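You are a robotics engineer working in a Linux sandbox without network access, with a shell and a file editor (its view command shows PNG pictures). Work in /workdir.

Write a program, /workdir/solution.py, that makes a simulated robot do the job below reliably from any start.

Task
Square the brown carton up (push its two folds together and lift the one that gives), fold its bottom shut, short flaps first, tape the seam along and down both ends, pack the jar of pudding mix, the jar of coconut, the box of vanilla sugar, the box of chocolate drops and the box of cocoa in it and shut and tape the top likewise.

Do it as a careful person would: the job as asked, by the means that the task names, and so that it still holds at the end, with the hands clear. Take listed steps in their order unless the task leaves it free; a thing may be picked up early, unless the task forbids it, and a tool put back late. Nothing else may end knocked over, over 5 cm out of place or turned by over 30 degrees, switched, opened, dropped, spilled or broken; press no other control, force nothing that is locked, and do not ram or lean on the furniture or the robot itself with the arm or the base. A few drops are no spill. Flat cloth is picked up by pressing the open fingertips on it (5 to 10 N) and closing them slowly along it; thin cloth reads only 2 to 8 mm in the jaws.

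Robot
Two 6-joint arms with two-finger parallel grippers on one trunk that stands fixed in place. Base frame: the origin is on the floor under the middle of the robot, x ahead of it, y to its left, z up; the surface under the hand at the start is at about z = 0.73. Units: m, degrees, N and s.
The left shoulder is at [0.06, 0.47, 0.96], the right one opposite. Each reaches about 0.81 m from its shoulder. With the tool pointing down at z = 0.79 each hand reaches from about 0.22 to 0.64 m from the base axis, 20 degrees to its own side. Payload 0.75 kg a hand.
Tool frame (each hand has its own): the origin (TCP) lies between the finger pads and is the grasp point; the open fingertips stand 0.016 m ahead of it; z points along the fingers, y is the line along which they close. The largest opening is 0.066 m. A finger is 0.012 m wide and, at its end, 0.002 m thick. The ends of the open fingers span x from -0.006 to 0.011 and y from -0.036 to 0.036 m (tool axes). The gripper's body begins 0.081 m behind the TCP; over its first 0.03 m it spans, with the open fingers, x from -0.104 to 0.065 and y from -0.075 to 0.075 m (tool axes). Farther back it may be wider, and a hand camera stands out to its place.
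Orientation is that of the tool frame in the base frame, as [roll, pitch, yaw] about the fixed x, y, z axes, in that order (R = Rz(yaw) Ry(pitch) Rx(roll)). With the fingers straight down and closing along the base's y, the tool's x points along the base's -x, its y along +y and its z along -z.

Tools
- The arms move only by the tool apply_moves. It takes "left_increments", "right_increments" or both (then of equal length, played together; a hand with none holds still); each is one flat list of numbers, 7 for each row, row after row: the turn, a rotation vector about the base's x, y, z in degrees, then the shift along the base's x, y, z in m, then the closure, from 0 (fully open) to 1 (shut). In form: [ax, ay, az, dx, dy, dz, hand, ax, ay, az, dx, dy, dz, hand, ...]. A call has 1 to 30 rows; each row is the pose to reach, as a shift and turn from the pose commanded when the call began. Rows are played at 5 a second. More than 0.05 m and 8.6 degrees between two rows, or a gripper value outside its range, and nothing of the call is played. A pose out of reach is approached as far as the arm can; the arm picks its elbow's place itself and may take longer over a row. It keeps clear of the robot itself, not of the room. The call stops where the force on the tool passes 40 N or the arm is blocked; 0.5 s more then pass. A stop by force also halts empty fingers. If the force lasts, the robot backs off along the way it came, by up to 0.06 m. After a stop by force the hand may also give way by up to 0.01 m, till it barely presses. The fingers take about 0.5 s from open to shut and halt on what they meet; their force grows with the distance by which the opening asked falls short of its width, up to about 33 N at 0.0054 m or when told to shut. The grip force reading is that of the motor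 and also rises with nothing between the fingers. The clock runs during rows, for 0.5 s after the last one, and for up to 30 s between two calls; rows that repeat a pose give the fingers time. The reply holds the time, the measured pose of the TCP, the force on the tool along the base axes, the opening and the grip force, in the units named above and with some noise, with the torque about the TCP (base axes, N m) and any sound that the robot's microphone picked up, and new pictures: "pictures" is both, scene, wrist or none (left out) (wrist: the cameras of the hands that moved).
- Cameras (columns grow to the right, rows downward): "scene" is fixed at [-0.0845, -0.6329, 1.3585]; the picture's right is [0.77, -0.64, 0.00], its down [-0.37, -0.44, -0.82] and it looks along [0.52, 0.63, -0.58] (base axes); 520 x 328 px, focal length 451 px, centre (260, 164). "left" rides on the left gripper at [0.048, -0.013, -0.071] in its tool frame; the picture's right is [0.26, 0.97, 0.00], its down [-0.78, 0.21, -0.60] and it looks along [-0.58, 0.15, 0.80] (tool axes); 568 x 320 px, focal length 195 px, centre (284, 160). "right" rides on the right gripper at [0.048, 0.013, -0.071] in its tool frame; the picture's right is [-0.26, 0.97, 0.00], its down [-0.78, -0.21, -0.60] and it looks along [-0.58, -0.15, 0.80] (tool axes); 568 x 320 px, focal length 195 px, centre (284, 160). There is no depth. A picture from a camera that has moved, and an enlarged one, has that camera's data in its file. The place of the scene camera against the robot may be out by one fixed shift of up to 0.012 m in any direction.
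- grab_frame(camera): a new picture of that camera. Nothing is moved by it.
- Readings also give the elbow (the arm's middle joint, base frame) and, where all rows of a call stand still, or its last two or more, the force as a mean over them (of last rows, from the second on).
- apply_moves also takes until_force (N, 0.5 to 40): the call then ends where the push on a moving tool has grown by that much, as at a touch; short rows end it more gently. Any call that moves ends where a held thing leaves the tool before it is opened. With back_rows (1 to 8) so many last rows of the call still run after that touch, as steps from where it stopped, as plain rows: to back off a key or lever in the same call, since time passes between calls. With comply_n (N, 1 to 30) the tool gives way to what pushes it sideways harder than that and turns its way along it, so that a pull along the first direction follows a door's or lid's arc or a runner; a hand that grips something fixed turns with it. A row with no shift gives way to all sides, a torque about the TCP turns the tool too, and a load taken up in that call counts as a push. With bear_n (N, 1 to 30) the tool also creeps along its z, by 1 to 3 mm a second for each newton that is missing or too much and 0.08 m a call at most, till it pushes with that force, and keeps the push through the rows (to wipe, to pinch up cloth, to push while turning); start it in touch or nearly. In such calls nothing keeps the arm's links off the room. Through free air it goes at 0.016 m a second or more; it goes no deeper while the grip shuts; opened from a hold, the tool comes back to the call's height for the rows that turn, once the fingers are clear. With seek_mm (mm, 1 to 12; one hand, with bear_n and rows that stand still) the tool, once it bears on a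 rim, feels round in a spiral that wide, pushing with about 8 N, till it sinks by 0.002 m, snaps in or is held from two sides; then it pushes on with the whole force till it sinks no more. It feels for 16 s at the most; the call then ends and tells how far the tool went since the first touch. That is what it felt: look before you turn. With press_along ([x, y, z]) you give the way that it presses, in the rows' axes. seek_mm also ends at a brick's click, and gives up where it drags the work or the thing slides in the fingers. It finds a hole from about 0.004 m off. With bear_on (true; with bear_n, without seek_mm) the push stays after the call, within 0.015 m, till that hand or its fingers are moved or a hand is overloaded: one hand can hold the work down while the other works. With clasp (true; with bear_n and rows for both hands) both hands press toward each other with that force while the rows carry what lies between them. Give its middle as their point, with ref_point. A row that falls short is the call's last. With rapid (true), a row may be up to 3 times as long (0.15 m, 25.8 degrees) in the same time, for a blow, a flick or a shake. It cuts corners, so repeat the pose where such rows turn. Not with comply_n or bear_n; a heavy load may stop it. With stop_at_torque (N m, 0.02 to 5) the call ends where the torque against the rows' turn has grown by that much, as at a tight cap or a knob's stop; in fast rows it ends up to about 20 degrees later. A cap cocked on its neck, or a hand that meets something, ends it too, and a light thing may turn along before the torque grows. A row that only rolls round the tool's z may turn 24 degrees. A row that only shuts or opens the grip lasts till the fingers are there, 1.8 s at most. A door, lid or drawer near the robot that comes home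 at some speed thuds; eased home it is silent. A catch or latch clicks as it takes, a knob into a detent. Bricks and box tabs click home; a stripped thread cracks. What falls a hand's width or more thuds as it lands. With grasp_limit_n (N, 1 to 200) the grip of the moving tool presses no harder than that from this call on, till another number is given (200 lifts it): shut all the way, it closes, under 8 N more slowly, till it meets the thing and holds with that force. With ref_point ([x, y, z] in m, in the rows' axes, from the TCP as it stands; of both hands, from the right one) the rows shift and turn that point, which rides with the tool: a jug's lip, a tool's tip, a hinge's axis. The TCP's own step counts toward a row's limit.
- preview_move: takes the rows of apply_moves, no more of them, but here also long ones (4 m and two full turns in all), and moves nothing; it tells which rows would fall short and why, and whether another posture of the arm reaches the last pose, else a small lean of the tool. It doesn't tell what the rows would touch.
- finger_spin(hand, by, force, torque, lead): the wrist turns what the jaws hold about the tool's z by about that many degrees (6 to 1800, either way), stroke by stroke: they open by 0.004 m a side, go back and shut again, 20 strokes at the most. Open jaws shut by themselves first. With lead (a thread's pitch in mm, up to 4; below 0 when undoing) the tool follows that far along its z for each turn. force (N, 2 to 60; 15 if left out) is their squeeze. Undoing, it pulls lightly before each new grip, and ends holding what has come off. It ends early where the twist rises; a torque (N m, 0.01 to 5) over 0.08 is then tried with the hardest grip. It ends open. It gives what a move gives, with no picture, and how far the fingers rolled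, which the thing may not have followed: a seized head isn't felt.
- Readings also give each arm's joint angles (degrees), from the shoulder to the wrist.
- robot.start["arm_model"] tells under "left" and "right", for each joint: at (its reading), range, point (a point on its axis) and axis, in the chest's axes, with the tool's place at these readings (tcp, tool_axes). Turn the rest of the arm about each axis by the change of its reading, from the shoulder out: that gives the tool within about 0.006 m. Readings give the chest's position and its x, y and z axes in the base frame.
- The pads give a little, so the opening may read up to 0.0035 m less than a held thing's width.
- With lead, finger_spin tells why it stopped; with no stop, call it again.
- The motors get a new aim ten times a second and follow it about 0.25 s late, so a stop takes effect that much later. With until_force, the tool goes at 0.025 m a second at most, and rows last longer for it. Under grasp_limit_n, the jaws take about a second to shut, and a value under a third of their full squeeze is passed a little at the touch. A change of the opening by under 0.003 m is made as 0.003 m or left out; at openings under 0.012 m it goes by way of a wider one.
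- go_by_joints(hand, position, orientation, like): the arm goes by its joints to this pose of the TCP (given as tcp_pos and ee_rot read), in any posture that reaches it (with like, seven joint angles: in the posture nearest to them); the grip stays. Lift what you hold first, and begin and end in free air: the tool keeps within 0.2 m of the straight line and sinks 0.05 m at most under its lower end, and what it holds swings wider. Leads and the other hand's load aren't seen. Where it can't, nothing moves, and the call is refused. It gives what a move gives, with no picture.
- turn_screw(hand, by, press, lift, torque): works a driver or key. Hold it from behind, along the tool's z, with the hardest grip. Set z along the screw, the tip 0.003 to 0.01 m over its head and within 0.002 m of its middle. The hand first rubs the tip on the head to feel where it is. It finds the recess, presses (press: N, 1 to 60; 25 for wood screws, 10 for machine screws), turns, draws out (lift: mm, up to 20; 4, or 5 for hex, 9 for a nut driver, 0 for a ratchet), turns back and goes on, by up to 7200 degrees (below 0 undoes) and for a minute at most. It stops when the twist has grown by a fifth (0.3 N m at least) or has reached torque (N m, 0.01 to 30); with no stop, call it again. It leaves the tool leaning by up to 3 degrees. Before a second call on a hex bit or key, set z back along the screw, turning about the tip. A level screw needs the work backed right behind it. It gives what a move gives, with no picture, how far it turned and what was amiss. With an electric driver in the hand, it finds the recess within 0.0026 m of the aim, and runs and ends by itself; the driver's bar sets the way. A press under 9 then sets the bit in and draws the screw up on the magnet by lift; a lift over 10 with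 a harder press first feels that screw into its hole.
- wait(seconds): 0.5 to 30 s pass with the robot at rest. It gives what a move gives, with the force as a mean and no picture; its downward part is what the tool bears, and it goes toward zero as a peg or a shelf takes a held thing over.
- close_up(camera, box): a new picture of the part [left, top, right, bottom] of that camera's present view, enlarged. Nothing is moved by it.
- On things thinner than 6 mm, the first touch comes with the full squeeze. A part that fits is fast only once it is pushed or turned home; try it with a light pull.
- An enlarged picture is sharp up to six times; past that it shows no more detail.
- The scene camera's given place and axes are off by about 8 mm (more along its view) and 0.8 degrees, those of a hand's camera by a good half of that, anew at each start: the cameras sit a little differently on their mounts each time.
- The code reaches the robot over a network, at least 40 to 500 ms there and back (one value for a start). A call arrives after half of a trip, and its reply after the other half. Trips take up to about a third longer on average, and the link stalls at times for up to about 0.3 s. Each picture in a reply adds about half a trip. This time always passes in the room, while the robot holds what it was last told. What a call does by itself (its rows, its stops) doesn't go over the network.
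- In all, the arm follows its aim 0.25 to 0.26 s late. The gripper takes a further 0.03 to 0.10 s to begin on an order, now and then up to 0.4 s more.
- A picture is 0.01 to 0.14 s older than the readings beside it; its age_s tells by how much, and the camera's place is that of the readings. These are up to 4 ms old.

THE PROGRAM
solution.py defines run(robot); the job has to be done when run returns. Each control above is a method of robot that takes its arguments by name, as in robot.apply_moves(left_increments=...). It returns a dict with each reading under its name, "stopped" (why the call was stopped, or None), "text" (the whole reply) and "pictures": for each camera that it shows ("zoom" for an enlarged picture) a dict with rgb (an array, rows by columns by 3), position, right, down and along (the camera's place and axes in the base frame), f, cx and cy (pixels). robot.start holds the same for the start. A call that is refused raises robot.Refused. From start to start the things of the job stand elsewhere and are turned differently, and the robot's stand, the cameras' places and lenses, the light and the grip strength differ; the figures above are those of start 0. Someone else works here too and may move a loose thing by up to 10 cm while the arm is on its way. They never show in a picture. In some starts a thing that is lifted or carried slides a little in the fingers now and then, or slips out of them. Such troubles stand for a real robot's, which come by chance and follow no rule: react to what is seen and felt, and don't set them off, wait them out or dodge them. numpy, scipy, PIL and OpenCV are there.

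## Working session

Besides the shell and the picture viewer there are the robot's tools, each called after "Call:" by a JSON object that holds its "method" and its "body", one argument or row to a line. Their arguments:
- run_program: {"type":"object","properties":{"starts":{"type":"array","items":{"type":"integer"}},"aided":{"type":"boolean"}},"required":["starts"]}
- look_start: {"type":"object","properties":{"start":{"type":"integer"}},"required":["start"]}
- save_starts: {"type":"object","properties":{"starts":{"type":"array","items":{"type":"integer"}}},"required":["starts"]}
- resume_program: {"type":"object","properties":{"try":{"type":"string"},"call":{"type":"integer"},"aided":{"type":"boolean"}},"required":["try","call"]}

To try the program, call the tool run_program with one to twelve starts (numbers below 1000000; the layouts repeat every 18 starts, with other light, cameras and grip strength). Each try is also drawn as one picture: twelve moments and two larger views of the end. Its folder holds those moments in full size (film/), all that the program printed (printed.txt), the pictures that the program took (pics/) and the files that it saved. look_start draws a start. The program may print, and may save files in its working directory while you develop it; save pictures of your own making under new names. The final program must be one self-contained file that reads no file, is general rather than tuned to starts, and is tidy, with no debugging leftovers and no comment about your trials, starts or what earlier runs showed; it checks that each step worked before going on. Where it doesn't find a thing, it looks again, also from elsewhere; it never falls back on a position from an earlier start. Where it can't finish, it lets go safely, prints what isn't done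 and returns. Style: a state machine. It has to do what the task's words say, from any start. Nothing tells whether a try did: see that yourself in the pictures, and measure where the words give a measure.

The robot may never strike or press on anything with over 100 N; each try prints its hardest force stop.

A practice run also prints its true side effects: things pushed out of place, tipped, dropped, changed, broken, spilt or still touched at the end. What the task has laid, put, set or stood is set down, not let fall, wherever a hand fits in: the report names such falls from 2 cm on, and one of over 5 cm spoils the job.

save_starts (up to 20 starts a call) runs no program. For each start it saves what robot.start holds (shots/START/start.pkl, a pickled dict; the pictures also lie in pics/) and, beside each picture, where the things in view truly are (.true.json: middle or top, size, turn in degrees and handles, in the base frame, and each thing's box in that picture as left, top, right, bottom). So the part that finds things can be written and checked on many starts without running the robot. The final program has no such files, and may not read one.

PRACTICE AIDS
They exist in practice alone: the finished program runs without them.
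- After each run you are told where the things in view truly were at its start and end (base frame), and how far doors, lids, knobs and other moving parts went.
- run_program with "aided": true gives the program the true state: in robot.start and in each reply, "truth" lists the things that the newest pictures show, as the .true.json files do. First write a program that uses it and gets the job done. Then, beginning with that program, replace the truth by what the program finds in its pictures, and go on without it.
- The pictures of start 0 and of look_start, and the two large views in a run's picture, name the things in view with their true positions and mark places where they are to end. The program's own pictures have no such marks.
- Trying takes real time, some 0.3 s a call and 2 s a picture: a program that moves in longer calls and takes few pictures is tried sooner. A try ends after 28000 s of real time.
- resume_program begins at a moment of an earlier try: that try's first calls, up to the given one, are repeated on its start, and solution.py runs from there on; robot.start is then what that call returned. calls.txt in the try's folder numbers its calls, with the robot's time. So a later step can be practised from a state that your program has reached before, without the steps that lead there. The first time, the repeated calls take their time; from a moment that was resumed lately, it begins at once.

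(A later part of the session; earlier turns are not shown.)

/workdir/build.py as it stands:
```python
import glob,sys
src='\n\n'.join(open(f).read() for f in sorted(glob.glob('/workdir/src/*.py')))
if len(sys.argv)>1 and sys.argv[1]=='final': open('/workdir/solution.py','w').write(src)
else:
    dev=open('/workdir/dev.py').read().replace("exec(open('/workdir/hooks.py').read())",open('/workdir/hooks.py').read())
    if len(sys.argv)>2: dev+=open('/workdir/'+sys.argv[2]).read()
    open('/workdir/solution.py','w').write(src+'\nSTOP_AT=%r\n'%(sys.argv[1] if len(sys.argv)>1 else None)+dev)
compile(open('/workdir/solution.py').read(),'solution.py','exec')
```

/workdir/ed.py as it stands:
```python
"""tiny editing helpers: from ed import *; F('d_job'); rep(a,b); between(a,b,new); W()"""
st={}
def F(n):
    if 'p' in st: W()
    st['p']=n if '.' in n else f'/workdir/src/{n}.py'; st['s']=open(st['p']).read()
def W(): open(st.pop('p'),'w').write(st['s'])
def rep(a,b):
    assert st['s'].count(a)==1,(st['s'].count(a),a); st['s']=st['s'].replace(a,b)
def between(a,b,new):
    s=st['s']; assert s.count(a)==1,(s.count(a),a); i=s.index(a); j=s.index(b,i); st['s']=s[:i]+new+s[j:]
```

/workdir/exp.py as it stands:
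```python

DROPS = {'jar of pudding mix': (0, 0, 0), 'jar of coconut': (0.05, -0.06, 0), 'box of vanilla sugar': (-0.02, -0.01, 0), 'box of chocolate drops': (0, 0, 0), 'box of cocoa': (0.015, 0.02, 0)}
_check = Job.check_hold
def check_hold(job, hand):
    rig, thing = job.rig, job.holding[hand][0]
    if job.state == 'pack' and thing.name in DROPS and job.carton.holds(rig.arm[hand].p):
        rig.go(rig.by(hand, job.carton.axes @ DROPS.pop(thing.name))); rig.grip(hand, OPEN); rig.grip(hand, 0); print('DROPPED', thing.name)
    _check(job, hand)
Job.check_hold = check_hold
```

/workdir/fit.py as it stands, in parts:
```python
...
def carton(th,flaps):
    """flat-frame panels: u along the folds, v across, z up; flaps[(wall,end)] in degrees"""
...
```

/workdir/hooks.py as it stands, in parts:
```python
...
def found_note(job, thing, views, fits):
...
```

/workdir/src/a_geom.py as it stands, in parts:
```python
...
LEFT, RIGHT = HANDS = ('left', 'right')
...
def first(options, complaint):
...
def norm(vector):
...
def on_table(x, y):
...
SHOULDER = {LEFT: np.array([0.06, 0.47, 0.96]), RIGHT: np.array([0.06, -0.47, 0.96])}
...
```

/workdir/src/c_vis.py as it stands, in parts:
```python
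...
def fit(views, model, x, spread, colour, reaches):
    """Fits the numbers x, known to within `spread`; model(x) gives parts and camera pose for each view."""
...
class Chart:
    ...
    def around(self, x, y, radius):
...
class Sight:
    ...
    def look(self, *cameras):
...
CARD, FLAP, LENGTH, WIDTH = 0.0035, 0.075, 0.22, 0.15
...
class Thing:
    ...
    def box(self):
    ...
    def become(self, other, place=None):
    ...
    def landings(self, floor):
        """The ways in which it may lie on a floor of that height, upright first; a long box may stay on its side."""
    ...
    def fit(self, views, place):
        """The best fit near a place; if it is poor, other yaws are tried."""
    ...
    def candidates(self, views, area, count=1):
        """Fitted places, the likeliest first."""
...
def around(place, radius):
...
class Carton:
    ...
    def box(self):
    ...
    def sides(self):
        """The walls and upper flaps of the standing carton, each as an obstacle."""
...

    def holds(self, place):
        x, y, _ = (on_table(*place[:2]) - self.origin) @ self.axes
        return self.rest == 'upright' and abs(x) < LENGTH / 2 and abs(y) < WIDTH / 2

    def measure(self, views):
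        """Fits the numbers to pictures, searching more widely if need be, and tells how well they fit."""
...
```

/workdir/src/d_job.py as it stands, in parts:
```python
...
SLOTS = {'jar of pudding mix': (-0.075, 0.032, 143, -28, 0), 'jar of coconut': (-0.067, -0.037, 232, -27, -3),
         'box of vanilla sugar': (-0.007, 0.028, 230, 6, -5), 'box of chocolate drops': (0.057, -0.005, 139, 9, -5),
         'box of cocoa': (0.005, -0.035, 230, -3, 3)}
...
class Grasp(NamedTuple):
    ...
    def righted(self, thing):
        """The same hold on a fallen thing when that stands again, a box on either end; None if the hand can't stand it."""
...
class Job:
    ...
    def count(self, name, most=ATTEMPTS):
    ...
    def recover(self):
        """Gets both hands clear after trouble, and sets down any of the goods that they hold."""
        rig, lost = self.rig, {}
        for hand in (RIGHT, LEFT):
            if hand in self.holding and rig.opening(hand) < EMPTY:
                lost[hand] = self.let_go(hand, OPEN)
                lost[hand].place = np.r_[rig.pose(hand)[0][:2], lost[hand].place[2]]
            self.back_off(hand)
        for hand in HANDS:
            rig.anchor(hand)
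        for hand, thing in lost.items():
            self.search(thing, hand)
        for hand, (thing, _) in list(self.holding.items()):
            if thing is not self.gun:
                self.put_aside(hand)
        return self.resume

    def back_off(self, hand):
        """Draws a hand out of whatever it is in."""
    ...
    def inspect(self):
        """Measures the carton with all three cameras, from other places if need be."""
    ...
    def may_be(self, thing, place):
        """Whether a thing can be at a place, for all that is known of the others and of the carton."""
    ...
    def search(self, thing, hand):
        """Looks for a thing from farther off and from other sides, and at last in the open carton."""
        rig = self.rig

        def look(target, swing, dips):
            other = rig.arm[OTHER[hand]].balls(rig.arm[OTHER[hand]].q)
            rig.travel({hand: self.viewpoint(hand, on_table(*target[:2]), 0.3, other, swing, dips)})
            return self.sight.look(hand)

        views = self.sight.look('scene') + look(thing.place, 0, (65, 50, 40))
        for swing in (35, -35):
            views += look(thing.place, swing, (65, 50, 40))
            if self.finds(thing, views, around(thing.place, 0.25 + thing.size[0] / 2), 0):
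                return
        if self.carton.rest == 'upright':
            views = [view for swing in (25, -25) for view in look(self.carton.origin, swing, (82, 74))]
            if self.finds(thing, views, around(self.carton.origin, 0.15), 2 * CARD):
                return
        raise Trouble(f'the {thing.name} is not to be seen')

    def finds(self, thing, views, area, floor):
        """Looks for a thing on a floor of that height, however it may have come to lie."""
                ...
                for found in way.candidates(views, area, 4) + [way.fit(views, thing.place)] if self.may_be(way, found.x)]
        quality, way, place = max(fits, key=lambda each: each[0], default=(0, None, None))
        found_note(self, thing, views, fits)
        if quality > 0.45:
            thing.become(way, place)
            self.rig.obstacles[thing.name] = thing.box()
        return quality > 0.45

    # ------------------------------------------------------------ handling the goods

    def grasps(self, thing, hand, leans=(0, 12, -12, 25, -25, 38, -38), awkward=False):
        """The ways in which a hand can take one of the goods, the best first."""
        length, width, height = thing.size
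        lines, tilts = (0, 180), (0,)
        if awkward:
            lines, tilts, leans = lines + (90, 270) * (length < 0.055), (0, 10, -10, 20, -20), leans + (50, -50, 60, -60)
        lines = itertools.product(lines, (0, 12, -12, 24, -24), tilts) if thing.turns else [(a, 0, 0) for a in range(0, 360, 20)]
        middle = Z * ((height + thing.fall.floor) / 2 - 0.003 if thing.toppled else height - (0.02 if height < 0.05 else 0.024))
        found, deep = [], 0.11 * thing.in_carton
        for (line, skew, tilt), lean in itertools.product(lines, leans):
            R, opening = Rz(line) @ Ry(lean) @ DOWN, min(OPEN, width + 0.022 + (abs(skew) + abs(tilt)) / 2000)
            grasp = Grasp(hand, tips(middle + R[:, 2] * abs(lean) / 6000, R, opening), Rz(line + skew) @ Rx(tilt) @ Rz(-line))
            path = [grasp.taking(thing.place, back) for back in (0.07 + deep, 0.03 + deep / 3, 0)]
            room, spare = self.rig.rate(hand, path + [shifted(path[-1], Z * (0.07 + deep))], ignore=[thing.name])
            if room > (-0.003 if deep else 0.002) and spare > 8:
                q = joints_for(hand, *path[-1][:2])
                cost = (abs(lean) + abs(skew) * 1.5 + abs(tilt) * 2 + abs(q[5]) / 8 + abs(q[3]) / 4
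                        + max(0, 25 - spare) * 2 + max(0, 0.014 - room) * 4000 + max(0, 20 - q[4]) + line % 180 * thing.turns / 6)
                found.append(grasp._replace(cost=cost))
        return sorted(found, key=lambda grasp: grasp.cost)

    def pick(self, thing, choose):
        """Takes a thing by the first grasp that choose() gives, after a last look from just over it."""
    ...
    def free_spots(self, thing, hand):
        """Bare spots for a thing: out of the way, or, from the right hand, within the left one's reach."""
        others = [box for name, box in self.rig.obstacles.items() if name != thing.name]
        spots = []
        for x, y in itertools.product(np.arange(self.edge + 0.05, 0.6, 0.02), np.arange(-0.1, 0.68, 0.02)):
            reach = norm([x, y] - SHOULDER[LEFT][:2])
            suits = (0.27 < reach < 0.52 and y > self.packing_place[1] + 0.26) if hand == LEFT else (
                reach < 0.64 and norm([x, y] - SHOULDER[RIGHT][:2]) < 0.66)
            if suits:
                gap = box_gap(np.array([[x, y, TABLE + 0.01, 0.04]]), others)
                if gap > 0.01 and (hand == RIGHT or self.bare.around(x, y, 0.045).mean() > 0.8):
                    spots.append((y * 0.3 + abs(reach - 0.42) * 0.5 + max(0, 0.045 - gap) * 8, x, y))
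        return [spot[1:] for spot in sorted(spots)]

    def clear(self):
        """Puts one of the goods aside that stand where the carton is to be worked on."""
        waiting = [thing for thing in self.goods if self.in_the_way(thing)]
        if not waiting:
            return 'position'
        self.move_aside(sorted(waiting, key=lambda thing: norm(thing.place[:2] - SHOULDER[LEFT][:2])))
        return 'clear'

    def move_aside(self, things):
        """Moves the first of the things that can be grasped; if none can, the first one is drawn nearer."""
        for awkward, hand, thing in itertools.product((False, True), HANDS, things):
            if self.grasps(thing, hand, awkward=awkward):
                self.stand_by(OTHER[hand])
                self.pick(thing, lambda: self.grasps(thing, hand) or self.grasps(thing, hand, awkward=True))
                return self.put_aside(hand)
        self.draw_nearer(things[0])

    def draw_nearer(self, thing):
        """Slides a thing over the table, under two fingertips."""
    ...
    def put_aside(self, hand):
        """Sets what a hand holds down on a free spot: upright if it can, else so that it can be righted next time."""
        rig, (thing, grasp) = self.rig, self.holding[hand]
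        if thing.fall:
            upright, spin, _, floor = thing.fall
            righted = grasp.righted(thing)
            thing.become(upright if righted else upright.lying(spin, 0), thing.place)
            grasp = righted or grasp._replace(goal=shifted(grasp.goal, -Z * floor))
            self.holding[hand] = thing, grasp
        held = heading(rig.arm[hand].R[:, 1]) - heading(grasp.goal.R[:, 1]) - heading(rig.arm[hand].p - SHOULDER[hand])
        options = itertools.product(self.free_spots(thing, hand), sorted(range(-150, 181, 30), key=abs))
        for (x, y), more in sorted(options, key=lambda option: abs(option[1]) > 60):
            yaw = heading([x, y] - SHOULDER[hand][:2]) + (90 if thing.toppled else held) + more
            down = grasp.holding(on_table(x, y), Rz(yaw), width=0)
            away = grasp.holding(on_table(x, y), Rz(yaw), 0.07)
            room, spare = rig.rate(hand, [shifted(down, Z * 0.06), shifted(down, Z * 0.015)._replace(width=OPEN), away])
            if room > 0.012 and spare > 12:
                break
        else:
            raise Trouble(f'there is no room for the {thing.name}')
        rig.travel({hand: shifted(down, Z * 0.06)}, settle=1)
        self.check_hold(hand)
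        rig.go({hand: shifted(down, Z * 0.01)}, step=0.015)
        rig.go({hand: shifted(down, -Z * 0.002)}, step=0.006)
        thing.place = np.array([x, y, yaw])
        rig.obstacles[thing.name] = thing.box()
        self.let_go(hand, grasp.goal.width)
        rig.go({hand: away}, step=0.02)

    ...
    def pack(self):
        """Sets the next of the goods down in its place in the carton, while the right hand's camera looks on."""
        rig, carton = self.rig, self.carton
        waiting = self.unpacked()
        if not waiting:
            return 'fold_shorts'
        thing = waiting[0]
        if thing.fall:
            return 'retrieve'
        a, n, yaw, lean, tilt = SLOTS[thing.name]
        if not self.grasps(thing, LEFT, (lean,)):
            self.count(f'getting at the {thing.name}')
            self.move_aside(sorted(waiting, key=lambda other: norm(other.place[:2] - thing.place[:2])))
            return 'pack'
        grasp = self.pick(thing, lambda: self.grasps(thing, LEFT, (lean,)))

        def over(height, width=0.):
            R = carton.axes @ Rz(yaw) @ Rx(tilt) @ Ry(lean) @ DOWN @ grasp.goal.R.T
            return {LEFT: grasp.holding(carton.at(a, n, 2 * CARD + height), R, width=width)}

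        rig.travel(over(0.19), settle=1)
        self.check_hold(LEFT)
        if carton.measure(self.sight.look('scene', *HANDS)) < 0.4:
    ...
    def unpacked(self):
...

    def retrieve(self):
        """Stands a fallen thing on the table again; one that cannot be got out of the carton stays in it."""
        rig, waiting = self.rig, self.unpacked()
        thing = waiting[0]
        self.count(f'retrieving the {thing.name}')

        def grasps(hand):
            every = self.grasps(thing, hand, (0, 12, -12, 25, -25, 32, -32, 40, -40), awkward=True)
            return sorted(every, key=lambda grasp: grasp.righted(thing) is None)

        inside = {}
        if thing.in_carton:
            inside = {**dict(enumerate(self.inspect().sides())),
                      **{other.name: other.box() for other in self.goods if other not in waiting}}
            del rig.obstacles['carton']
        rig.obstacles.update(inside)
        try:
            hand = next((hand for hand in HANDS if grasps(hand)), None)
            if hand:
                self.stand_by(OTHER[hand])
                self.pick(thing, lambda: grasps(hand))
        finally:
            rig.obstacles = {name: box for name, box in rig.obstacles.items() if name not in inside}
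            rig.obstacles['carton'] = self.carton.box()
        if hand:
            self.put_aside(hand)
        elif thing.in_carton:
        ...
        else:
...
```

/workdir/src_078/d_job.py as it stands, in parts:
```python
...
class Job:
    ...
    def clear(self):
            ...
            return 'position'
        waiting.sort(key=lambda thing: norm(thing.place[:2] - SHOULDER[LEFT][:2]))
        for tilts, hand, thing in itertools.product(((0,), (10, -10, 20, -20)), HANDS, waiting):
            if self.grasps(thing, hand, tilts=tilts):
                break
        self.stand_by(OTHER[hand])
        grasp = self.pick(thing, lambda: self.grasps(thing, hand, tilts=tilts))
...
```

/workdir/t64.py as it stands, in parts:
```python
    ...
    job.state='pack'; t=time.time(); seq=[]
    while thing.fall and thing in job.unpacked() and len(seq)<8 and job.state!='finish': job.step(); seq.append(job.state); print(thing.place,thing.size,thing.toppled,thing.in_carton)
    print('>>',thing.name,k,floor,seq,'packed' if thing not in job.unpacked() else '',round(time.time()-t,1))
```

```bash
cd /workdir && cat > e1.py <<'E'
from ed import *
F('c_vis')
rep('''    def holds(self, place):
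        x, y, _ = (on_table(*place[:2]) - self.origin) @ self.axes
        return self.rest == 'upright' and abs(x) < LENGTH / 2 and abs(y) < WIDTH / 2
''','''    def holds(self, place):
        """Whether a thing at that place would be in the carton, or in its wall."""
        x, y, _ = (on_table(*place[:2]) - self.origin) @ self.axes
        return self.rest == 'upright' and abs(x) < LENGTH / 2 + 0.015 and abs(y) < WIDTH / 2 + 0.015
''')
F('d_job')
between('''            if self.finds(thing, views, around(thing.place''','''    # ------------------------------------------------------------ handling the goods''','''            fits = self.landings_seen(thing, views, around(thing.place, 0.25 + thing.size[0] / 2), 0)
            if any(quality > 0.6 for quality, _, _ in fits):
                break
        else:
            if self.carton.rest == 'upright':
                views = [view for swing in (25, -25) for view in look(self.carton.origin, swing, (82, 74))]
                fits += self.landings_seen(thing, views, around(self.carton.origin, 0.15), 2 * CARD)
        found_note(self, thing, views, fits)
        _, way, place = first(sorted((each for each in fits if each[0] > 0.45), key=lambda each: -each[0]),
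                              f'the {thing.name} is not to be seen')
        thing.become(way, place)
        rig.obstacles[thing.name] = thing.box()

    def landings_seen(self, thing, views, area, floor):
        """How well, lying how and where, the views show a thing on a floor of that height."""
        return [(found.quality - 0.08 * (rank > 0), way, found.x)
                for rank, way in enumerate([thing] if thing is self.gun else thing.landings(floor))
                for found in way.candidates(views, area, 4) + [way.fit(views, thing.place)] if self.may_be(way, found.x)]

''')
rep('''                found.append(grasp._replace(cost=cost))
        return sorted(found, key=lambda grasp: grasp.cost)

    def pick''','''                found.append(grasp._replace(cost=cost + 100 * (thing.toppled and not grasp.righted(thing))))
        return sorted(found, key=lambda grasp: grasp.cost)

    def pick''')
rep("            if suits:\n","            if suits and not self.carton.holds((x, y)):\n")
rep('''        self.move_aside(sorted(waiting, key=lambda thing: norm(thing.place[:2] - SHOULDER[LEFT][:2])))
        return 'clear'
''','''        waiting.sort(key=lambda thing: norm(thing.place[:2] - SHOULDER[LEFT][:2]))
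        if not self.move_aside(waiting):
            self.draw_nearer(waiting[0])
        return 'clear'
''')
rep('''"""Moves the first of the things that can be grasped; if none can, the first one is drawn nearer."""''','''"""Moves the first of the things that can be grasped; False if none can."""''')
rep('''                return self.put_aside(hand)
        self.draw_nearer(things[0])
''','''                self.put_aside(hand)
                return True
        return False
''')
between('''        if thing.fall:
            return 'retrieve'
''','''        grasp = self.pick(thing, lambda: self.grasps(thing, LEFT, (lean,)))''','''        a, n, yaw, lean, tilt = SLOTS[thing.name]
        if thing.fall or not self.grasps(thing, LEFT, (lean,)):
            return 'retrieve'
''')
st['s']=st['s'][:st['s'].index("    def retrieve(self):")]+'''    def retrieve(self):
        """Stands the next of the goods where it is easy to take; one that cannot be got out of the carton stays in it."""
        rig, waiting = self.rig, self.unpacked()
        thing = waiting[0]
        self.count(f'getting at the {thing.name}')
        near = [other for other in waiting if norm(other.place[:2] - thing.place[:2]) < (0.01 if thing.in_carton else 0.12)]
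        parts = {**dict(enumerate(self.inspect().sides())),
                 **{other.name: other.box() for other in self.goods if other not in waiting}}
        del rig.obstacles['carton']
        rig.obstacles.update(parts)
        try:
            if not self.move_aside(near):
                if thing.in_carton:
                    del rig.obstacles[thing.name]
                    self.done.add('packing the ' + thing.name)
                else:
                    self.draw_nearer(thing)
        finally:
            rig.obstacles = {name: box for name, box in rig.obstacles.items() if name not in parts}
            rig.obstacles['carton'] = self.carton.box()
        return 'pack'
'''
W()
E
python e1.py && python build.py fold_shorts exp.py && sed -i 's/^for i,(k,floor) in .*/for i,(k,floor) in itertools.product(range(5),((1,0),(0,0.007),(1,0.007))):/; s/; print(thing.place,thing.size,thing.toppled,thing.in_carton)//' t64.py && python t64.py 2>&1 | grep -vE "^   (grip|best|sees|measured)" | sed "s/'//g" | cut -c1-150 | head -18
```

```text
>> jar of pudding mix 1 0 [retrieve, pack]  0.5
>> jar of pudding mix 0 0.007 [retrieve, pack]  0.4
>> jar of pudding mix 1 0.007 [retrieve, pack, retrieve, pack]  1.0
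>> jar of coconut 1 0 [retrieve, pack]  0.7
>> jar of coconut 0 0.007 [retrieve, pack]  0.6
>> jar of coconut 1 0.007 [retrieve, pack, retrieve, pack]  1.8
>> box of vanilla sugar 1 0 [retrieve, pack]  0.6
>> box of vanilla sugar 0 0.007 [retrieve, pack]  0.7
>> box of vanilla sugar 1 0.007 [retrieve, pack, retrieve, pack]  1.3
>> box of chocolate drops 1 0 [retrieve, pack]  0.9
>> box of chocolate drops 0 0.007 [retrieve, pack]  0.7
>> box of chocolate drops 1 0.007 [retrieve, pack, retrieve, pack]  1.5
>> box of cocoa 1 0 [retrieve, pack]  0.9
>> box of cocoa 0 0.007 [retrieve, pack]  0.8
>> box of cocoa 1 0.007 [retrieve, pack, retrieve, pack]  1.8
```

```bash
cd /workdir && ls && wc -l src/*.py solution.py && cat exp.py | head -60 && cat build.py
```

```text
__pycache__
base.py
build.py
calx.pkl
ck
ck_old
col.py
d19.pkl
dev.py
e1.py
ed.py
exp.py
exp_topple.py
fake.py
fit.py
hooks.py
kin.py
last.sh
lay.py
lg.sh
log1.pkl
lv.sh
m.png
mont.py
nav.py
off.py
old064.py
old065.py
out.sh
pics
pnp.pkl
rig.py
runs
shots
sm.sh
solution.py
src
src_078
src_082
src_085
st.py
start0
t1.py
t10.py
t11.py
t12.py
t13.py
t14.py
t15.py
t16.py
t17.py
t18.py
t19.py
t2.py
t20.py
t21.py
t22.py
t23.py
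t24.py
t25.py
t26.py
t27.py
t28.py
t29.py
t3.py
t30.py
t31.py
t32.py
t33.py
t34.py
t35.py
t36.py
t37.py
t38.py
t39.py
t4.py
t40.py
t41.py
t42.py
t43.py
t44.py
t45.py
t46.py
t5.py
t50.py
t51.py
t52.py
t53.py
t54.py
t55.py
t56.py
t57.py
t58.py
t59.py
t6.py
t60.py
t61.py
t62.py
t63.py
t64.py
t65.py
t66.py
t67.py
t7.py
t8.py
t9.py
tp.py
view
vis.py
zm.py
   273 src/a_geom.py
   277 src/b_rig.py
   614 src/c_vis.py
  1062 src/d_job.py
     2 src/z_run.py
  2411 solution.py
  4639 total

DROPS = {'jar of pudding mix': (0, 0, 0), 'jar of coconut': (0.05, -0.06, 0), 'box of vanilla sugar': (-0.02, -0.01, 0), 'box of chocolate drops': (0, 0, 0), 'box of cocoa': (0.015, 0.02, 0)}
_check = Job.check_hold
def check_hold(job, hand):
    rig, thing = job.rig, job.holding[hand][0]
    if job.state == 'pack' and thing.name in DROPS and job.carton.holds(rig.arm[hand].p):
        rig.go(rig.by(hand, job.carton.axes @ DROPS.pop(thing.name))); rig.grip(hand, OPEN); rig.grip(hand, 0); print('DROPPED', thing.name)
    _check(job, hand)
Job.check_hold = check_hold
import glob,sys
src='\n\n'.join(open(f).read() for f in sorted(glob.glob('/workdir/src/*.py')))
if len(sys.argv)>1 and sys.argv[1]=='final': open('/workdir/solution.py','w').write(src)
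else:
    dev=open('/workdir/dev.py').read().replace("exec(open('/workdir/hooks.py').read())",open('/workdir/hooks.py').read())
    if len(sys.argv)>2: dev+=open('/workdir/'+sys.argv[2]).read()
    open('/workdir/solution.py','w').write(src+'\nSTOP_AT=%r\n'%(sys.argv[1] if len(sys.argv)>1 else None)+dev)
compile(open('/workdir/solution.py').read(),'solution.py','exec')
```

```bash
cd /workdir && cat src/a_geom.py src/b_rig.py
```

```text
"""Squares up a flat carton, shuts and tapes its bottom, packs it, and shuts and tapes its top.

Lengths are in metres and angles in degrees. The job is a state machine (class Job): each state
looks, acts, checks what it did and names the next state.
"""
import itertools
import re
from dataclasses import dataclass, replace
from functools import cache, cached_property
from typing import NamedTuple

import cv2
import numpy as np
from scipy.ndimage import map_coordinates
from scipy.spatial.transform import Rotation

LEFT, RIGHT = HANDS = ('left', 'right')
OTHER = {LEFT: RIGHT, RIGHT: LEFT}
X, Y, Z = np.eye(3)
DOWN = np.diag([-1., 1, -1])
TABLE = 0.73


class Trouble(Exception):
    """A step did not go as planned."""


class Defeat(Exception):
    """A step has failed too often."""


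def first(options, complaint):
    if not options:
        raise Trouble(complaint)
    return options[0]


# ---------------------------------------------------------------- geometry

def sin(angle):
    return np.sin(np.radians(angle))


def cos(angle):
    return np.cos(np.radians(angle))


def wrap(angle, period=360):
    return (angle + period / 2) % period - period / 2


def norm(vector):
    return np.sqrt(np.dot(vector, vector))


def unit(vector):
    return np.asarray(vector, float) / norm(vector)


def heading(vector):
    return np.degrees(np.arctan2(vector[1], vector[0]))


def about(axis, angle):
    matrix, i, j = np.eye(3), (axis + 1) % 3, (axis + 2) % 3
    matrix[i, i] = matrix[j, j] = cos(angle)
    matrix[j, i] = sin(angle)
    matrix[i, j] = -matrix[j, i]
    return matrix


def Rx(angle):
    return about(0, angle)


def Ry(angle):
    return about(1, angle)


def Rz(angle):
    return about(2, angle)


def turn(vector):
    return cv2.Rodrigues(np.radians(np.asarray(vector, float)))[0]


def turn_of(matrix):
    return np.degrees(Rotation.from_matrix(matrix).as_rotvec())


def frame(pointing, closing):
    """Tool axes from the way the fingers point and, roughly, the line along which they close."""
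    z = unit(pointing)
    y = unit(closing - z * (closing @ z))
    return np.column_stack([np.cross(y, z), y, z])


def tool(azimuth, dip, roll=0):
    """Tool axes pointing along an azimuth, `dip` below level; unrolled, the camera is underneath."""
    return Rz(azimuth) @ Ry(dip - 90) @ DOWN @ Rz(roll)


def on_table(x, y):
    return np.array([x, y, TABLE])


CUBE = np.array(list(itertools.product((0., 1.), repeat=3)))


def slab(origin, a, b, c):
    return origin + CUBE @ np.array([a, b, c])


def block(low, high):
    return slab(np.array(low), *np.diag(np.subtract(high, low)))


def drum(x, y, radius, low, high):
    return np.array([[x + radius * cos(a), y + radius * sin(a), z]
                     for a in range(0, 360, 20) for z in (low, high)])


class Box(NamedTuple):
    """An obstacle."""
    centre: np.ndarray
    axes: np.ndarray
    half: np.ndarray


def standing_box(x, y, yaw, half_length, half_width, height):
    return Box(on_table(x, y) + Z * height / 2, Rz(yaw), np.array([half_length, half_width, height / 2]))


def box_gap(balls, boxes):
    """Least distance between balls (rows of x, y, z, radius) and boxes."""
    centre, axes, half = (np.array(part) for part in zip(*boxes))
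    out = np.abs((balls[None, :, :3] - centre[:, None]) @ axes) - half[:, None]
    return (np.linalg.norm(np.maximum(out, 0), axis=2) + np.minimum(out.max(2), 0) - balls[:, 3]).min()


def ball_gap(a, b):
    return (np.linalg.norm(a[:, None, :3] - b[None, :, :3], axis=2) - a[:, None, 3] - b[None, :, 3]).min()


def moved(balls, p, R):
    return np.c_[p + balls[:, :3] @ R.T, balls[:, 3]]


# ---------------------------------------------------------------- the arms' kinematics and shape

SHOULDER = {LEFT: np.array([0.06, 0.47, 0.96]), RIGHT: np.array([0.06, -0.47, 0.96])}
MIRROR = {LEFT: -1, RIGHT: 1}
UPPER_ARM, CRANK, FOREARM, HAND = 0.305941, 11.3099, 0.3, 0.1997
RANGE = np.array([[-175, 175], [-104, 70], [22, 178], [-175, 175], [-105, 126], [-175, 175]], float)
FLANGE = np.array([[0., 0, 1], [0, 1, 0], [-1, 0, 0]])
OPEN = 0.066
FINGERTIP = np.array([0.0025, 0, 0.016])
FINGER_TAPER = 0.455


class Links(NamedTuple):
    p: np.ndarray
    R: np.ndarray
    elbow: np.ndarray
    wrist: np.ndarray
    axes: np.ndarray


def links(hand, q):
    side = MIRROR[hand]
    base = Rz(side * q[0])
    elbow = SHOULDER[hand] + base @ Ry(q[1] + CRANK)[:, 2] * UPPER_ARM
    forearm = base @ Ry(q[1] + q[2] - 90)
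    wrist = elbow + forearm[:, 0] * FOREARM
    rolled = forearm @ Rx(side * q[3])
    last = rolled @ Ry(q[4]) @ Rx(side * q[5])
    axes = np.array([side * Z, base[:, 1], base[:, 1], side * forearm[:, 0], rolled[:, 1], side * last[:, 0]])
    return Links(wrist + last[:, 0] * HAND, last @ FLANGE, elbow, wrist, axes)


def jacobian(hand, arm):
    """Shift (m) and turn (rad) of the tool for each radian of each joint."""
    levers = arm.p - np.array([SHOULDER[hand]] * 2 + [arm.elbow] + [arm.wrist] * 3)
    return np.vstack([np.cross(arm.axes, levers).T, arm.axes.T])


def joints_for(hand, p, R, near=None):
    """Joint angles for a tool pose, nearest to `near` if that is given; None if out of reach."""
    side, wrist = MIRROR[hand], p - R[:, 2] * HAND - SHOULDER[hand]
    span = norm(wrist)
    if not 0.1 < span < UPPER_ARM + FOREARM - 1e-4:
        return None
    at_shoulder = np.degrees(np.arccos((UPPER_ARM ** 2 + span ** 2 - FOREARM ** 2) / (2 * UPPER_ARM * span)))
    at_elbow = np.degrees(np.arccos((UPPER_ARM ** 2 + FOREARM ** 2 - span ** 2) / (2 * UPPER_ARM * FOREARM)))
    q2, q3 = heading([wrist[2], norm(wrist[:2])]) - at_shoulder - CRANK, 180 - at_elbow + CRANK
    rest = (Rz(heading(wrist)) @ Ry(q2 + q3 - 90)).T @ R @ FLANGE.T
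    q4, q6 = heading([-rest[2, 0], rest[1, 0]]), heading([rest[0, 2], rest[0, 1]])
    q5 = np.degrees(np.arccos(np.clip(rest[0, 0], -1, 1)))
    q = np.array([side * heading(wrist), q2, q3, side * q4, q5, side * q6])
    if near is None:
        return q
    both = [q, q * [1, 1, 1, 1, -1, 1] + [0, 0, 0, 180, 0, 180]]
    for each in both:
        each[3::2] = near[3::2] + wrap(each[3::2] - near[3::2])
    return min(both, key=lambda each: np.abs(each - near).sum())


def follow(hand, p, R, last):
    """Joint angles for the next pose of a path; the forearm's roll is damped at a straight wrist."""
    q = joints_for(hand, p, R, last)
    if q is None or (abs(q[3] - last[3]) < 12 and abs(q[4]) > 3):
        return q
    q, damping = last.copy(), np.diag([0, 0, 0, 0.12, 0, 0])
    for _ in range(6):
        arm = links(hand, q)
        slopes = jacobian(hand, arm) * np.repeat([np.radians(1000), 1], 3)[:, None]
        wanted = np.r_[(p - arm.p) * 1000, turn_of(R @ arm.R.T), damping @ (last - q)]
        q = q + np.linalg.lstsq(np.vstack([slopes, damping]), wanted, rcond=None)[0]
    return q


def margin(q):
    """Degrees left to the nearest end of a joint's useful range."""
    return -99. if q is None else min((q - RANGE[:, 0]).min(), (RANGE[:, 1] - q).min())


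def easy(q):
    """Whether a posture is a plain one, in front of the robot."""
    return margin(q) > 8 and -20 < q[0] < 100 and q[1] > -30 and q[2] < 150 and abs(q[3]) < 100 and q[4] > 15


@cache
def hand_balls(width_mm):
    """The gripper as balls in its tool frame."""
    balls = []
    for z in np.arange(0.012, -0.08, -0.008):
        thick = min(0.002 + (0.016 - z) * 0.4, 0.036)
        balls += [[0.003, side * (width_mm / 1000 + thick) / 2, z, max(thick / 2, 0.005)] for side in (-1, 1)]
    balls += [[x, y, -0.096, 0.017] for x in (-0.012, 0.012) for y in np.linspace(-0.06, 0.06, 7)]
    balls += [[x, y, z, 0.02] for y in (-0.008, 0.008)
              for x, z in ((-0.05, -0.115), (-0.068, -0.105), (-0.087, -0.105), (-0.08, -0.125))]
    balls += [[x, y, z, 0.018] for y in (-0.013, 0.013) for x, z in ((0.05, -0.078), (0.04, -0.098))]
    return np.array(balls + [[0, 0, z, 0.04] for z in (-0.13, -0.16, -0.2)])


def arm_balls(hand, q, width):
    arm, along = links(hand, q), np.linspace(0, 1, 8)[1:, None]
    bones = np.vstack([arm.wrist + (arm.elbow - arm.wrist) * along,
                       arm.elbow + (SHOULDER[hand] - arm.elbow) * along[:-2]])
    return np.vstack([moved(hand_balls(round(width * 1000)), arm.p, arm.R), np.c_[bones, np.full(12, 0.04)]])


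class Goal(NamedTuple):
    """Where a hand is to go; what is None stays as it is. `push` is the force it is to exert."""
    p: np.ndarray = None
    R: np.ndarray = None
    width: float = None
    push: np.ndarray = None


def tips(point, R, width=0., push=None):
    """The goal that puts the middle between the fingertips at a point."""
    return Goal(point - R @ FINGERTIP, R, width, push)


def finger(point, R, width=OPEN, push=None):
    """The goal that puts the tip of the finger on the tool's -y side at a point."""
    return tips(point + R[:, 1] * width / 2, R, width, push)


def shifted(goal, shift):
    return goal._replace(p=goal.p + shift)
# ---------------------------------------------------------------- moving the arms

# How far each joint trails its aim: by friction, by more friction and by sag for each metre of the
# leverage that the arm's weight has on it, and by giving way to each N m of a push.
FRICTION, MORE_FRICTION = np.array([0.22, 0.42, 0.42, 0.2, 0.28, 0.25]), np.array([0, 0.62, 0.16, 1, 0, 0])
SAG, GIVE = np.array([0, 1.2, 0.5, 2.5, 1.3, 0]), np.array([0.25, 0.2, 0.2, 0.75, 0.5, 5.5])
FURNITURE = [Box(np.array([0.5, 0, TABLE - 0.25]), np.eye(3), np.array([1, 2, 0.245])),
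             Box(np.array([0, 0, 0.6]), np.eye(3), np.array([0.183, 0.615, 0.24]))]


def fell_short(text, rows):
    """Whether the reply to a move tells of a row that was missed widely, or of the last one."""
    misses = re.findall(r'row (\d+): [^;]*; short by ([\d.]+) m and ([\d.]+) deg', text)
    return 'as far as the arm can' in text and not (
        misses and all(int(row) < rows and float(shift) < 0.015 and float(spin) < 6 for row, shift, spin in misses))


class Arm:
    """One arm's plan in true joint angles, and the aim that brings its soft joints there."""

    def __init__(self, hand, reading):
        self.hand = hand
        self.zero = np.zeros(6)       # true joint angles less the read ones
        self.width = OPEN
        self.load = np.zeros((0, 4))  # what it carries, as balls in the tool frame
        self.lever = np.zeros(3)      # where it pushes, in the tool frame
        self.adopt(reading)

    def read_joints(self, reading):
        return np.delete(reading[self.hand + '_joint angles'], 2)

    def read_pose(self, reading):
        return (np.array(reading[self.hand + '_tcp_pos']),
                Rotation.from_euler('xyz', reading[self.hand + '_ee_rot'], degrees=True).as_matrix())

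    def adopt(self, reading):
        """Plan on from where the arm stands."""
        self.sent = self.read_pose(reading)
        self.q = self.read_joints(reading) + self.zero
        self.p, self.R = links(self.hand, self.q)[:2]
        self.way, self.bias, self.push = np.zeros(6), np.zeros(6), np.zeros(3)

    def rezero(self, zero):
        self.q, self.zero = self.q + zero - self.zero, zero
        self.p, self.R = links(self.hand, self.q)[:2]

    def row(self, q):
        """The pose to command, and the closure, for the arm to come to q and exert its push."""
        self.way = np.clip(self.way + (q - self.q) / 0.15, -1, 1)
        self.q, arm = q, links(self.hand, q)
        slopes = jacobian(self.hand, arm)
        torque = np.r_[self.push, np.cross(arm.R @ self.lever, self.push)] @ slopes
        leverage = -slopes[2]
        leverage[1:3] += np.cross([arm.elbow + arm.wrist - 2 * SHOULDER[self.hand], arm.wrist - arm.elbow], -Z) @ arm.axes[1]
        trail = self.way * (FRICTION + MORE_FRICTION * np.abs(leverage)) - SAG * leverage + GIVE * torque
        aim = links(self.hand, q - self.zero + trail + self.bias)
        return aim.p, aim.R, float(np.clip(1 - self.width / OPEN, 0, 1))

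    def balls(self, q, width=None, laden=True):
        body = arm_balls(self.hand, q, self.width if width is None else width)
        return np.vstack([body, moved(self.load, *links(self.hand, q)[:2])]) if laden and len(self.load) else body


class Rig:
    """Both arms, and what they have to keep clear of."""

    def __init__(self, robot):
        self.robot = robot
        self.reading = dict(robot.start)
        self.arm = {hand: Arm(hand, robot.start) for hand in HANDS}
        self.obstacles = {}
        self.heard = ''

    def call(self, control, **arguments):
        try:
            reply = getattr(self.robot, control)(**arguments)
        except self.robot.Refused as refusal:
            raise Trouble(f'{control} was refused: {refusal}')
        self.reading.update(reply)
        self.heard += ' '.join(line for line in reply['text'].split('\n') if line.startswith('heard'))
        return reply

    def wait(self, seconds):
        self.call('wait', seconds=seconds)

    def joints(self, hand):
        return self.arm[hand].read_joints(self.reading) + self.arm[hand].zero

    def pose(self, hand):
        """Where the tool truly is."""
        arm = self.arm[hand]
        p, R = arm.read_pose(self.reading)
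        read, true = links(hand, arm.read_joints(self.reading)), links(hand, self.joints(hand))
        return true.p + p - read.p, true.R @ read.R.T @ R

    def tip(self, hand):
        p, R = self.pose(hand)
        return p + R @ FINGERTIP

    def opening(self, hand):
        return self.reading[hand + '_opening']

    def send(self, rows, **options):
        """Plays rows (hand -> list of pose and closure), cutting up those that are too long."""
        short, at = {hand: [] for hand in rows}, {hand: self.arm[hand].sent for hand in rows}
        for row in zip(*rows.values()):
            steps = {hand: (p - at[hand][0], turn_of(R @ at[hand][1].T), closure)
                     for hand, (p, R, closure) in zip(rows, row)}
            count = int(max(max(norm(shift) / 0.048, norm(spin) / 8.3) for shift, spin, _ in steps.values())) + 1
            for hand, (shift, spin, closure) in steps.items():
                short[hand] += [(at[hand][0] + shift * k / count, turn(spin * k / count) @ at[hand][1], closure)
                                for k in range(1, count + 1)]
                at[hand] = short[hand][-1][:2]
        for first in range(0, max(map(len, short.values())), 30):
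            increments = {}
            for hand, path in short.items():
                arm, part = self.arm[hand], path[first:first + 30]
                increments[hand + '_increments'] = [float(value) for p, R, closure in part for value in
                                                    (*turn_of(R @ arm.sent[1].T), *(p - arm.sent[0]), closure)]
                arm.sent = part[-1][:2]
            reply = self.call('apply_moves', **increments, pictures='none', **options)
            if reply['stopped'] or fell_short(reply['text'], len(part)):
                for hand in rows:
                    self.arm[hand].adopt(reply)
                raise Trouble(reply['stopped'] or 'a pose was out of reach')

    def go(self, *keys, step=0.025, spin=5, rows=1, settle=0, **options):
        """Straight lines through keys (hand -> Goal), at `step` and `spin` a row at most."""
        path = {hand: [] for hand in HANDS if any(hand in key for key in keys)}
        before = {hand: dict(vars(self.arm[hand])) for hand in path}
        for key in keys:
            legs, count = {}, rows
            for hand in path:
                arm = self.arm[hand]
                goal = key.get(hand, Goal(push=arm.push))
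                p, R = arm.p if goal.p is None else goal.p, arm.R if goal.R is None else goal.R
                push = np.zeros(3) if goal.push is None else goal.push
                legs[hand] = arm.p, p - arm.p, arm.R, turn_of(R @ arm.R.T), arm.push, push - arm.push
                arm.p, arm.R, arm.width = p, R, arm.width if goal.width is None else goal.width
                count = max(count, int(np.ceil(max(norm(legs[hand][1]) / step, norm(legs[hand][3]) / spin))))
            for part, (hand, leg) in itertools.product(np.arange(1, count + 1) / count, legs.items()):
                arm, (p, shift, R, roll, push, more) = self.arm[hand], leg
                q = follow(hand, p + shift * part, turn(roll * part) @ R, arm.q)
                if margin(q) < min(0, margin(arm.q) - 0.01):
                    for each in path:
                        vars(self.arm[each]).update(before[each])
                    raise Trouble(f'the {hand} arm cannot follow its path')
                arm.push = push + more * part
                path[hand].append(arm.row(q))
        self.send(path, **options)
        for _ in range(settle):
            self.settle(*path)

    def settle(self, *hands):
        """Takes up what the joints have fallen short by; for hands that touch nothing."""
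        hands = [hand for hand in hands if norm(self.pose(hand)[0] - self.arm[hand].p) > 0.0012]
        for hand in hands:
            arm = self.arm[hand]
            short = np.clip(arm.q - self.joints(hand), -2, 2)
            arm.bias = arm.bias + short * 0.6
            arm.way = np.clip(arm.way + np.where(np.abs(short) > 0.15, np.sign(short), 0), -1, 1)
        if hands:
            self.send({hand: [self.arm[hand].row(self.arm[hand].q)] for hand in hands})

    def by(self, hand, shift, width=None):
        return {hand: Goal(self.arm[hand].p + shift, width=width)}

    def grip(self, hand, width, **options):
        self.go({hand: Goal(width=width, push=self.arm[hand].push)}, rows=3, **options)
        return self.opening(hand)

    def anchor(self, hand):
        """At the start and after a stop the motors' aim is not the measured pose; this ties the two."""
        arm = self.arm[hand]
        q = arm.q - arm.zero
        aim = links(hand, q)
        self.call('go_by_joints', hand=hand, position=aim.p.tolist(), like=np.insert(q, 2, 0).tolist(),
                  orientation=Rotation.from_matrix(aim.R).as_euler('xyz', degrees=True).tolist())
        arm.adopt(self.reading)
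        arm.sent = aim.p, aim.R

    def room(self, hand, q, other=None, width=None, ignore=()):
        """How near the arm at q comes to an obstacle or to the balls of the other arm."""
        balls = self.arm[hand].balls(q, width, 'load' not in ignore)
        gap = box_gap(balls, FURNITURE + [box for name, box in self.obstacles.items() if name not in ignore])
        return gap if other is None else min(gap, ball_gap(balls[::2], other[::2]) - 0.01)

    def route(self, hand, goal, other):
        """A free way in joint space to the joint angles `goal`, with two bends at most."""
        start, dice = self.arm[hand].q, np.random.default_rng(0)
        ends = [(links(hand, q).p, self.room(hand, q, other) - 0.003) for q in (start, goal)]

        def free(a, b):
            count = int(np.abs((b - a) / [4, 4, 4, 8, 8, 10]).max()) + 1
            for part in (dice.permutation(count) + 0.5) / count:
                q = a + (b - a) * part
                at = links(hand, q).p
                if self.room(hand, q, other) < min(0.03, *(gap + 0.2 * norm(at - p) for p, gap in ends)):
                    return False
            return True

        ways = [[start, goal]]
        for i in range(500):
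            bend = dice.normal(size=6) * [15, 15, 20, 20, 20, 20] * (0.3 + i / 300) - [0, 12, 0, 0, 0, 0]
            parts = [dice.uniform(0.1, 0.9)] if i % 2 else [0.1, 0.9]
            via = [start + (goal - start) * part + bend for part in parts]
            if all(margin(q) > 5 and q[4] > 10 for q in via):
                ways.append([start, *via, goal])
        for way in sorted(ways, key=lambda way: np.abs(np.diff(way, axis=0) * [2, 2, 2, 1, 1, 1]).max(1).sum()):
            if all(free(a, b) for a, b in zip(way, way[1:])):
                return self.paced(hand, way)
        raise Trouble(f'the {hand} arm finds no free way')

    def paced(self, hand, way):
        """The joint angles of each row along a way."""
        path, pace = [], 0.7 if len(self.arm[hand].load) else 1
        for a, b in zip(way, way[1:]):
            poses = [links(hand, a + (b - a) * part) for part in np.linspace(0, 1, 6)]
            most = max(max(norm(m.p - n.p) / 0.04, norm(turn_of(m.R @ n.R.T)) / 7.8) for m, n in zip(poses, poses[1:]))
            count = int(max(5 * most, np.abs(b - a).max() / 13) / pace) + 1
            path += [a + (b - a) * k / count for k in range(1, count + 1)]
        return path

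    def travel(self, goals, settle=0):
        """Takes hands (hand -> Goal) through free air, both at once where that is safe."""
        ends = {hand: joints_for(hand, goal.p, goal.R) for hand, goal in goals.items()}
        for hand, goal in goals.items():
            if margin(ends[hand]) < 0:
                raise Trouble(f'the {hand} arm cannot reach its goal')
            arm = self.arm[hand]
            arm.width, arm.bias, arm.push = arm.width if goal.width is None else goal.width, np.zeros(6), np.zeros(3)
        at = {hand: self.arm[hand].balls(self.arm[hand].q) for hand in HANDS}
        order = sorted(goals, key=lambda hand: -ball_gap(self.arm[hand].balls(ends[hand]), at[OTHER[hand]]))
        paths = {}
        for hand in order:
            paths[hand] = self.route(hand, ends[hand], at[OTHER[hand]])
            at[hand] = self.arm[hand].balls(ends[hand])
        if len(order) == 2:
            first, second = order
            for lag in range(0, len(paths[first]) + 4, 4):
                late = [self.arm[second].q] * lag + paths[second]
                pairs = zip(paths[first][1::2], (late + late[-1:] * len(paths[first]))[1::2])
                if all(ball_gap(self.arm[first].balls(a)[::2], self.arm[second].balls(b)[::2]) > 0.05 for a, b in pairs):
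                    break
            paths[second] = late
        count = max(map(len, paths.values()))
        rows = {hand: [self.arm[hand].row(q) for q in (path + path[-1:] * count)[:count]] for hand, path in paths.items()}
        for hand in goals:
            self.arm[hand].p, self.arm[hand].R = links(hand, ends[hand])[:2]
        self.send(rows)
        for hand in goals:
            if np.abs(self.joints(hand) - ends[hand]).max() > 8:
                self.arm[hand].adopt(self.reading)
                raise Trouble(f'the {hand} arm ended in another posture')
        for _ in range(settle):
            self.settle(*goals)

    def rate(self, hand, goals, ignore=(), other=None):
        """The least room (m) along a path of goals, and its least margin (degrees) to a joint's end or a straight wrist."""
        q, room, spare = None, np.inf, np.inf
        for goal in goals:
            last, q = q, joints_for(hand, goal.p, goal.R, q)
            if margin(q) < 0 or (last is not None and np.abs(q - last)[3] > 70):
                return -1., -99.
            room, spare = min(room, self.room(hand, q, other, goal.width, ignore)), min(spare, margin(q), abs(q[4]))
        return room, spare

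    def best(self, plans, roomy=0.02, ample=25):
        """Of plans (hand, path, cost) at the carton, the hand and path with the most room and margin for the cost."""
        rated = []
        for hand, path, cost in plans:
            room, spare = self.rate(hand, path, ignore=['carton'])
            if room > -0.01:
                rated.append((cost - min(room, roomy) * 1000 - min(spare, ample), hand, path))
        best = first(sorted(rated, key=lambda plan: plan[0]), 'no hand has room to work at the carton')
        note('best', -best[0], best[1], plans[[path is best[2] for _, path, _ in plans].index(True)][2], look=False)
        return best[1:]
```

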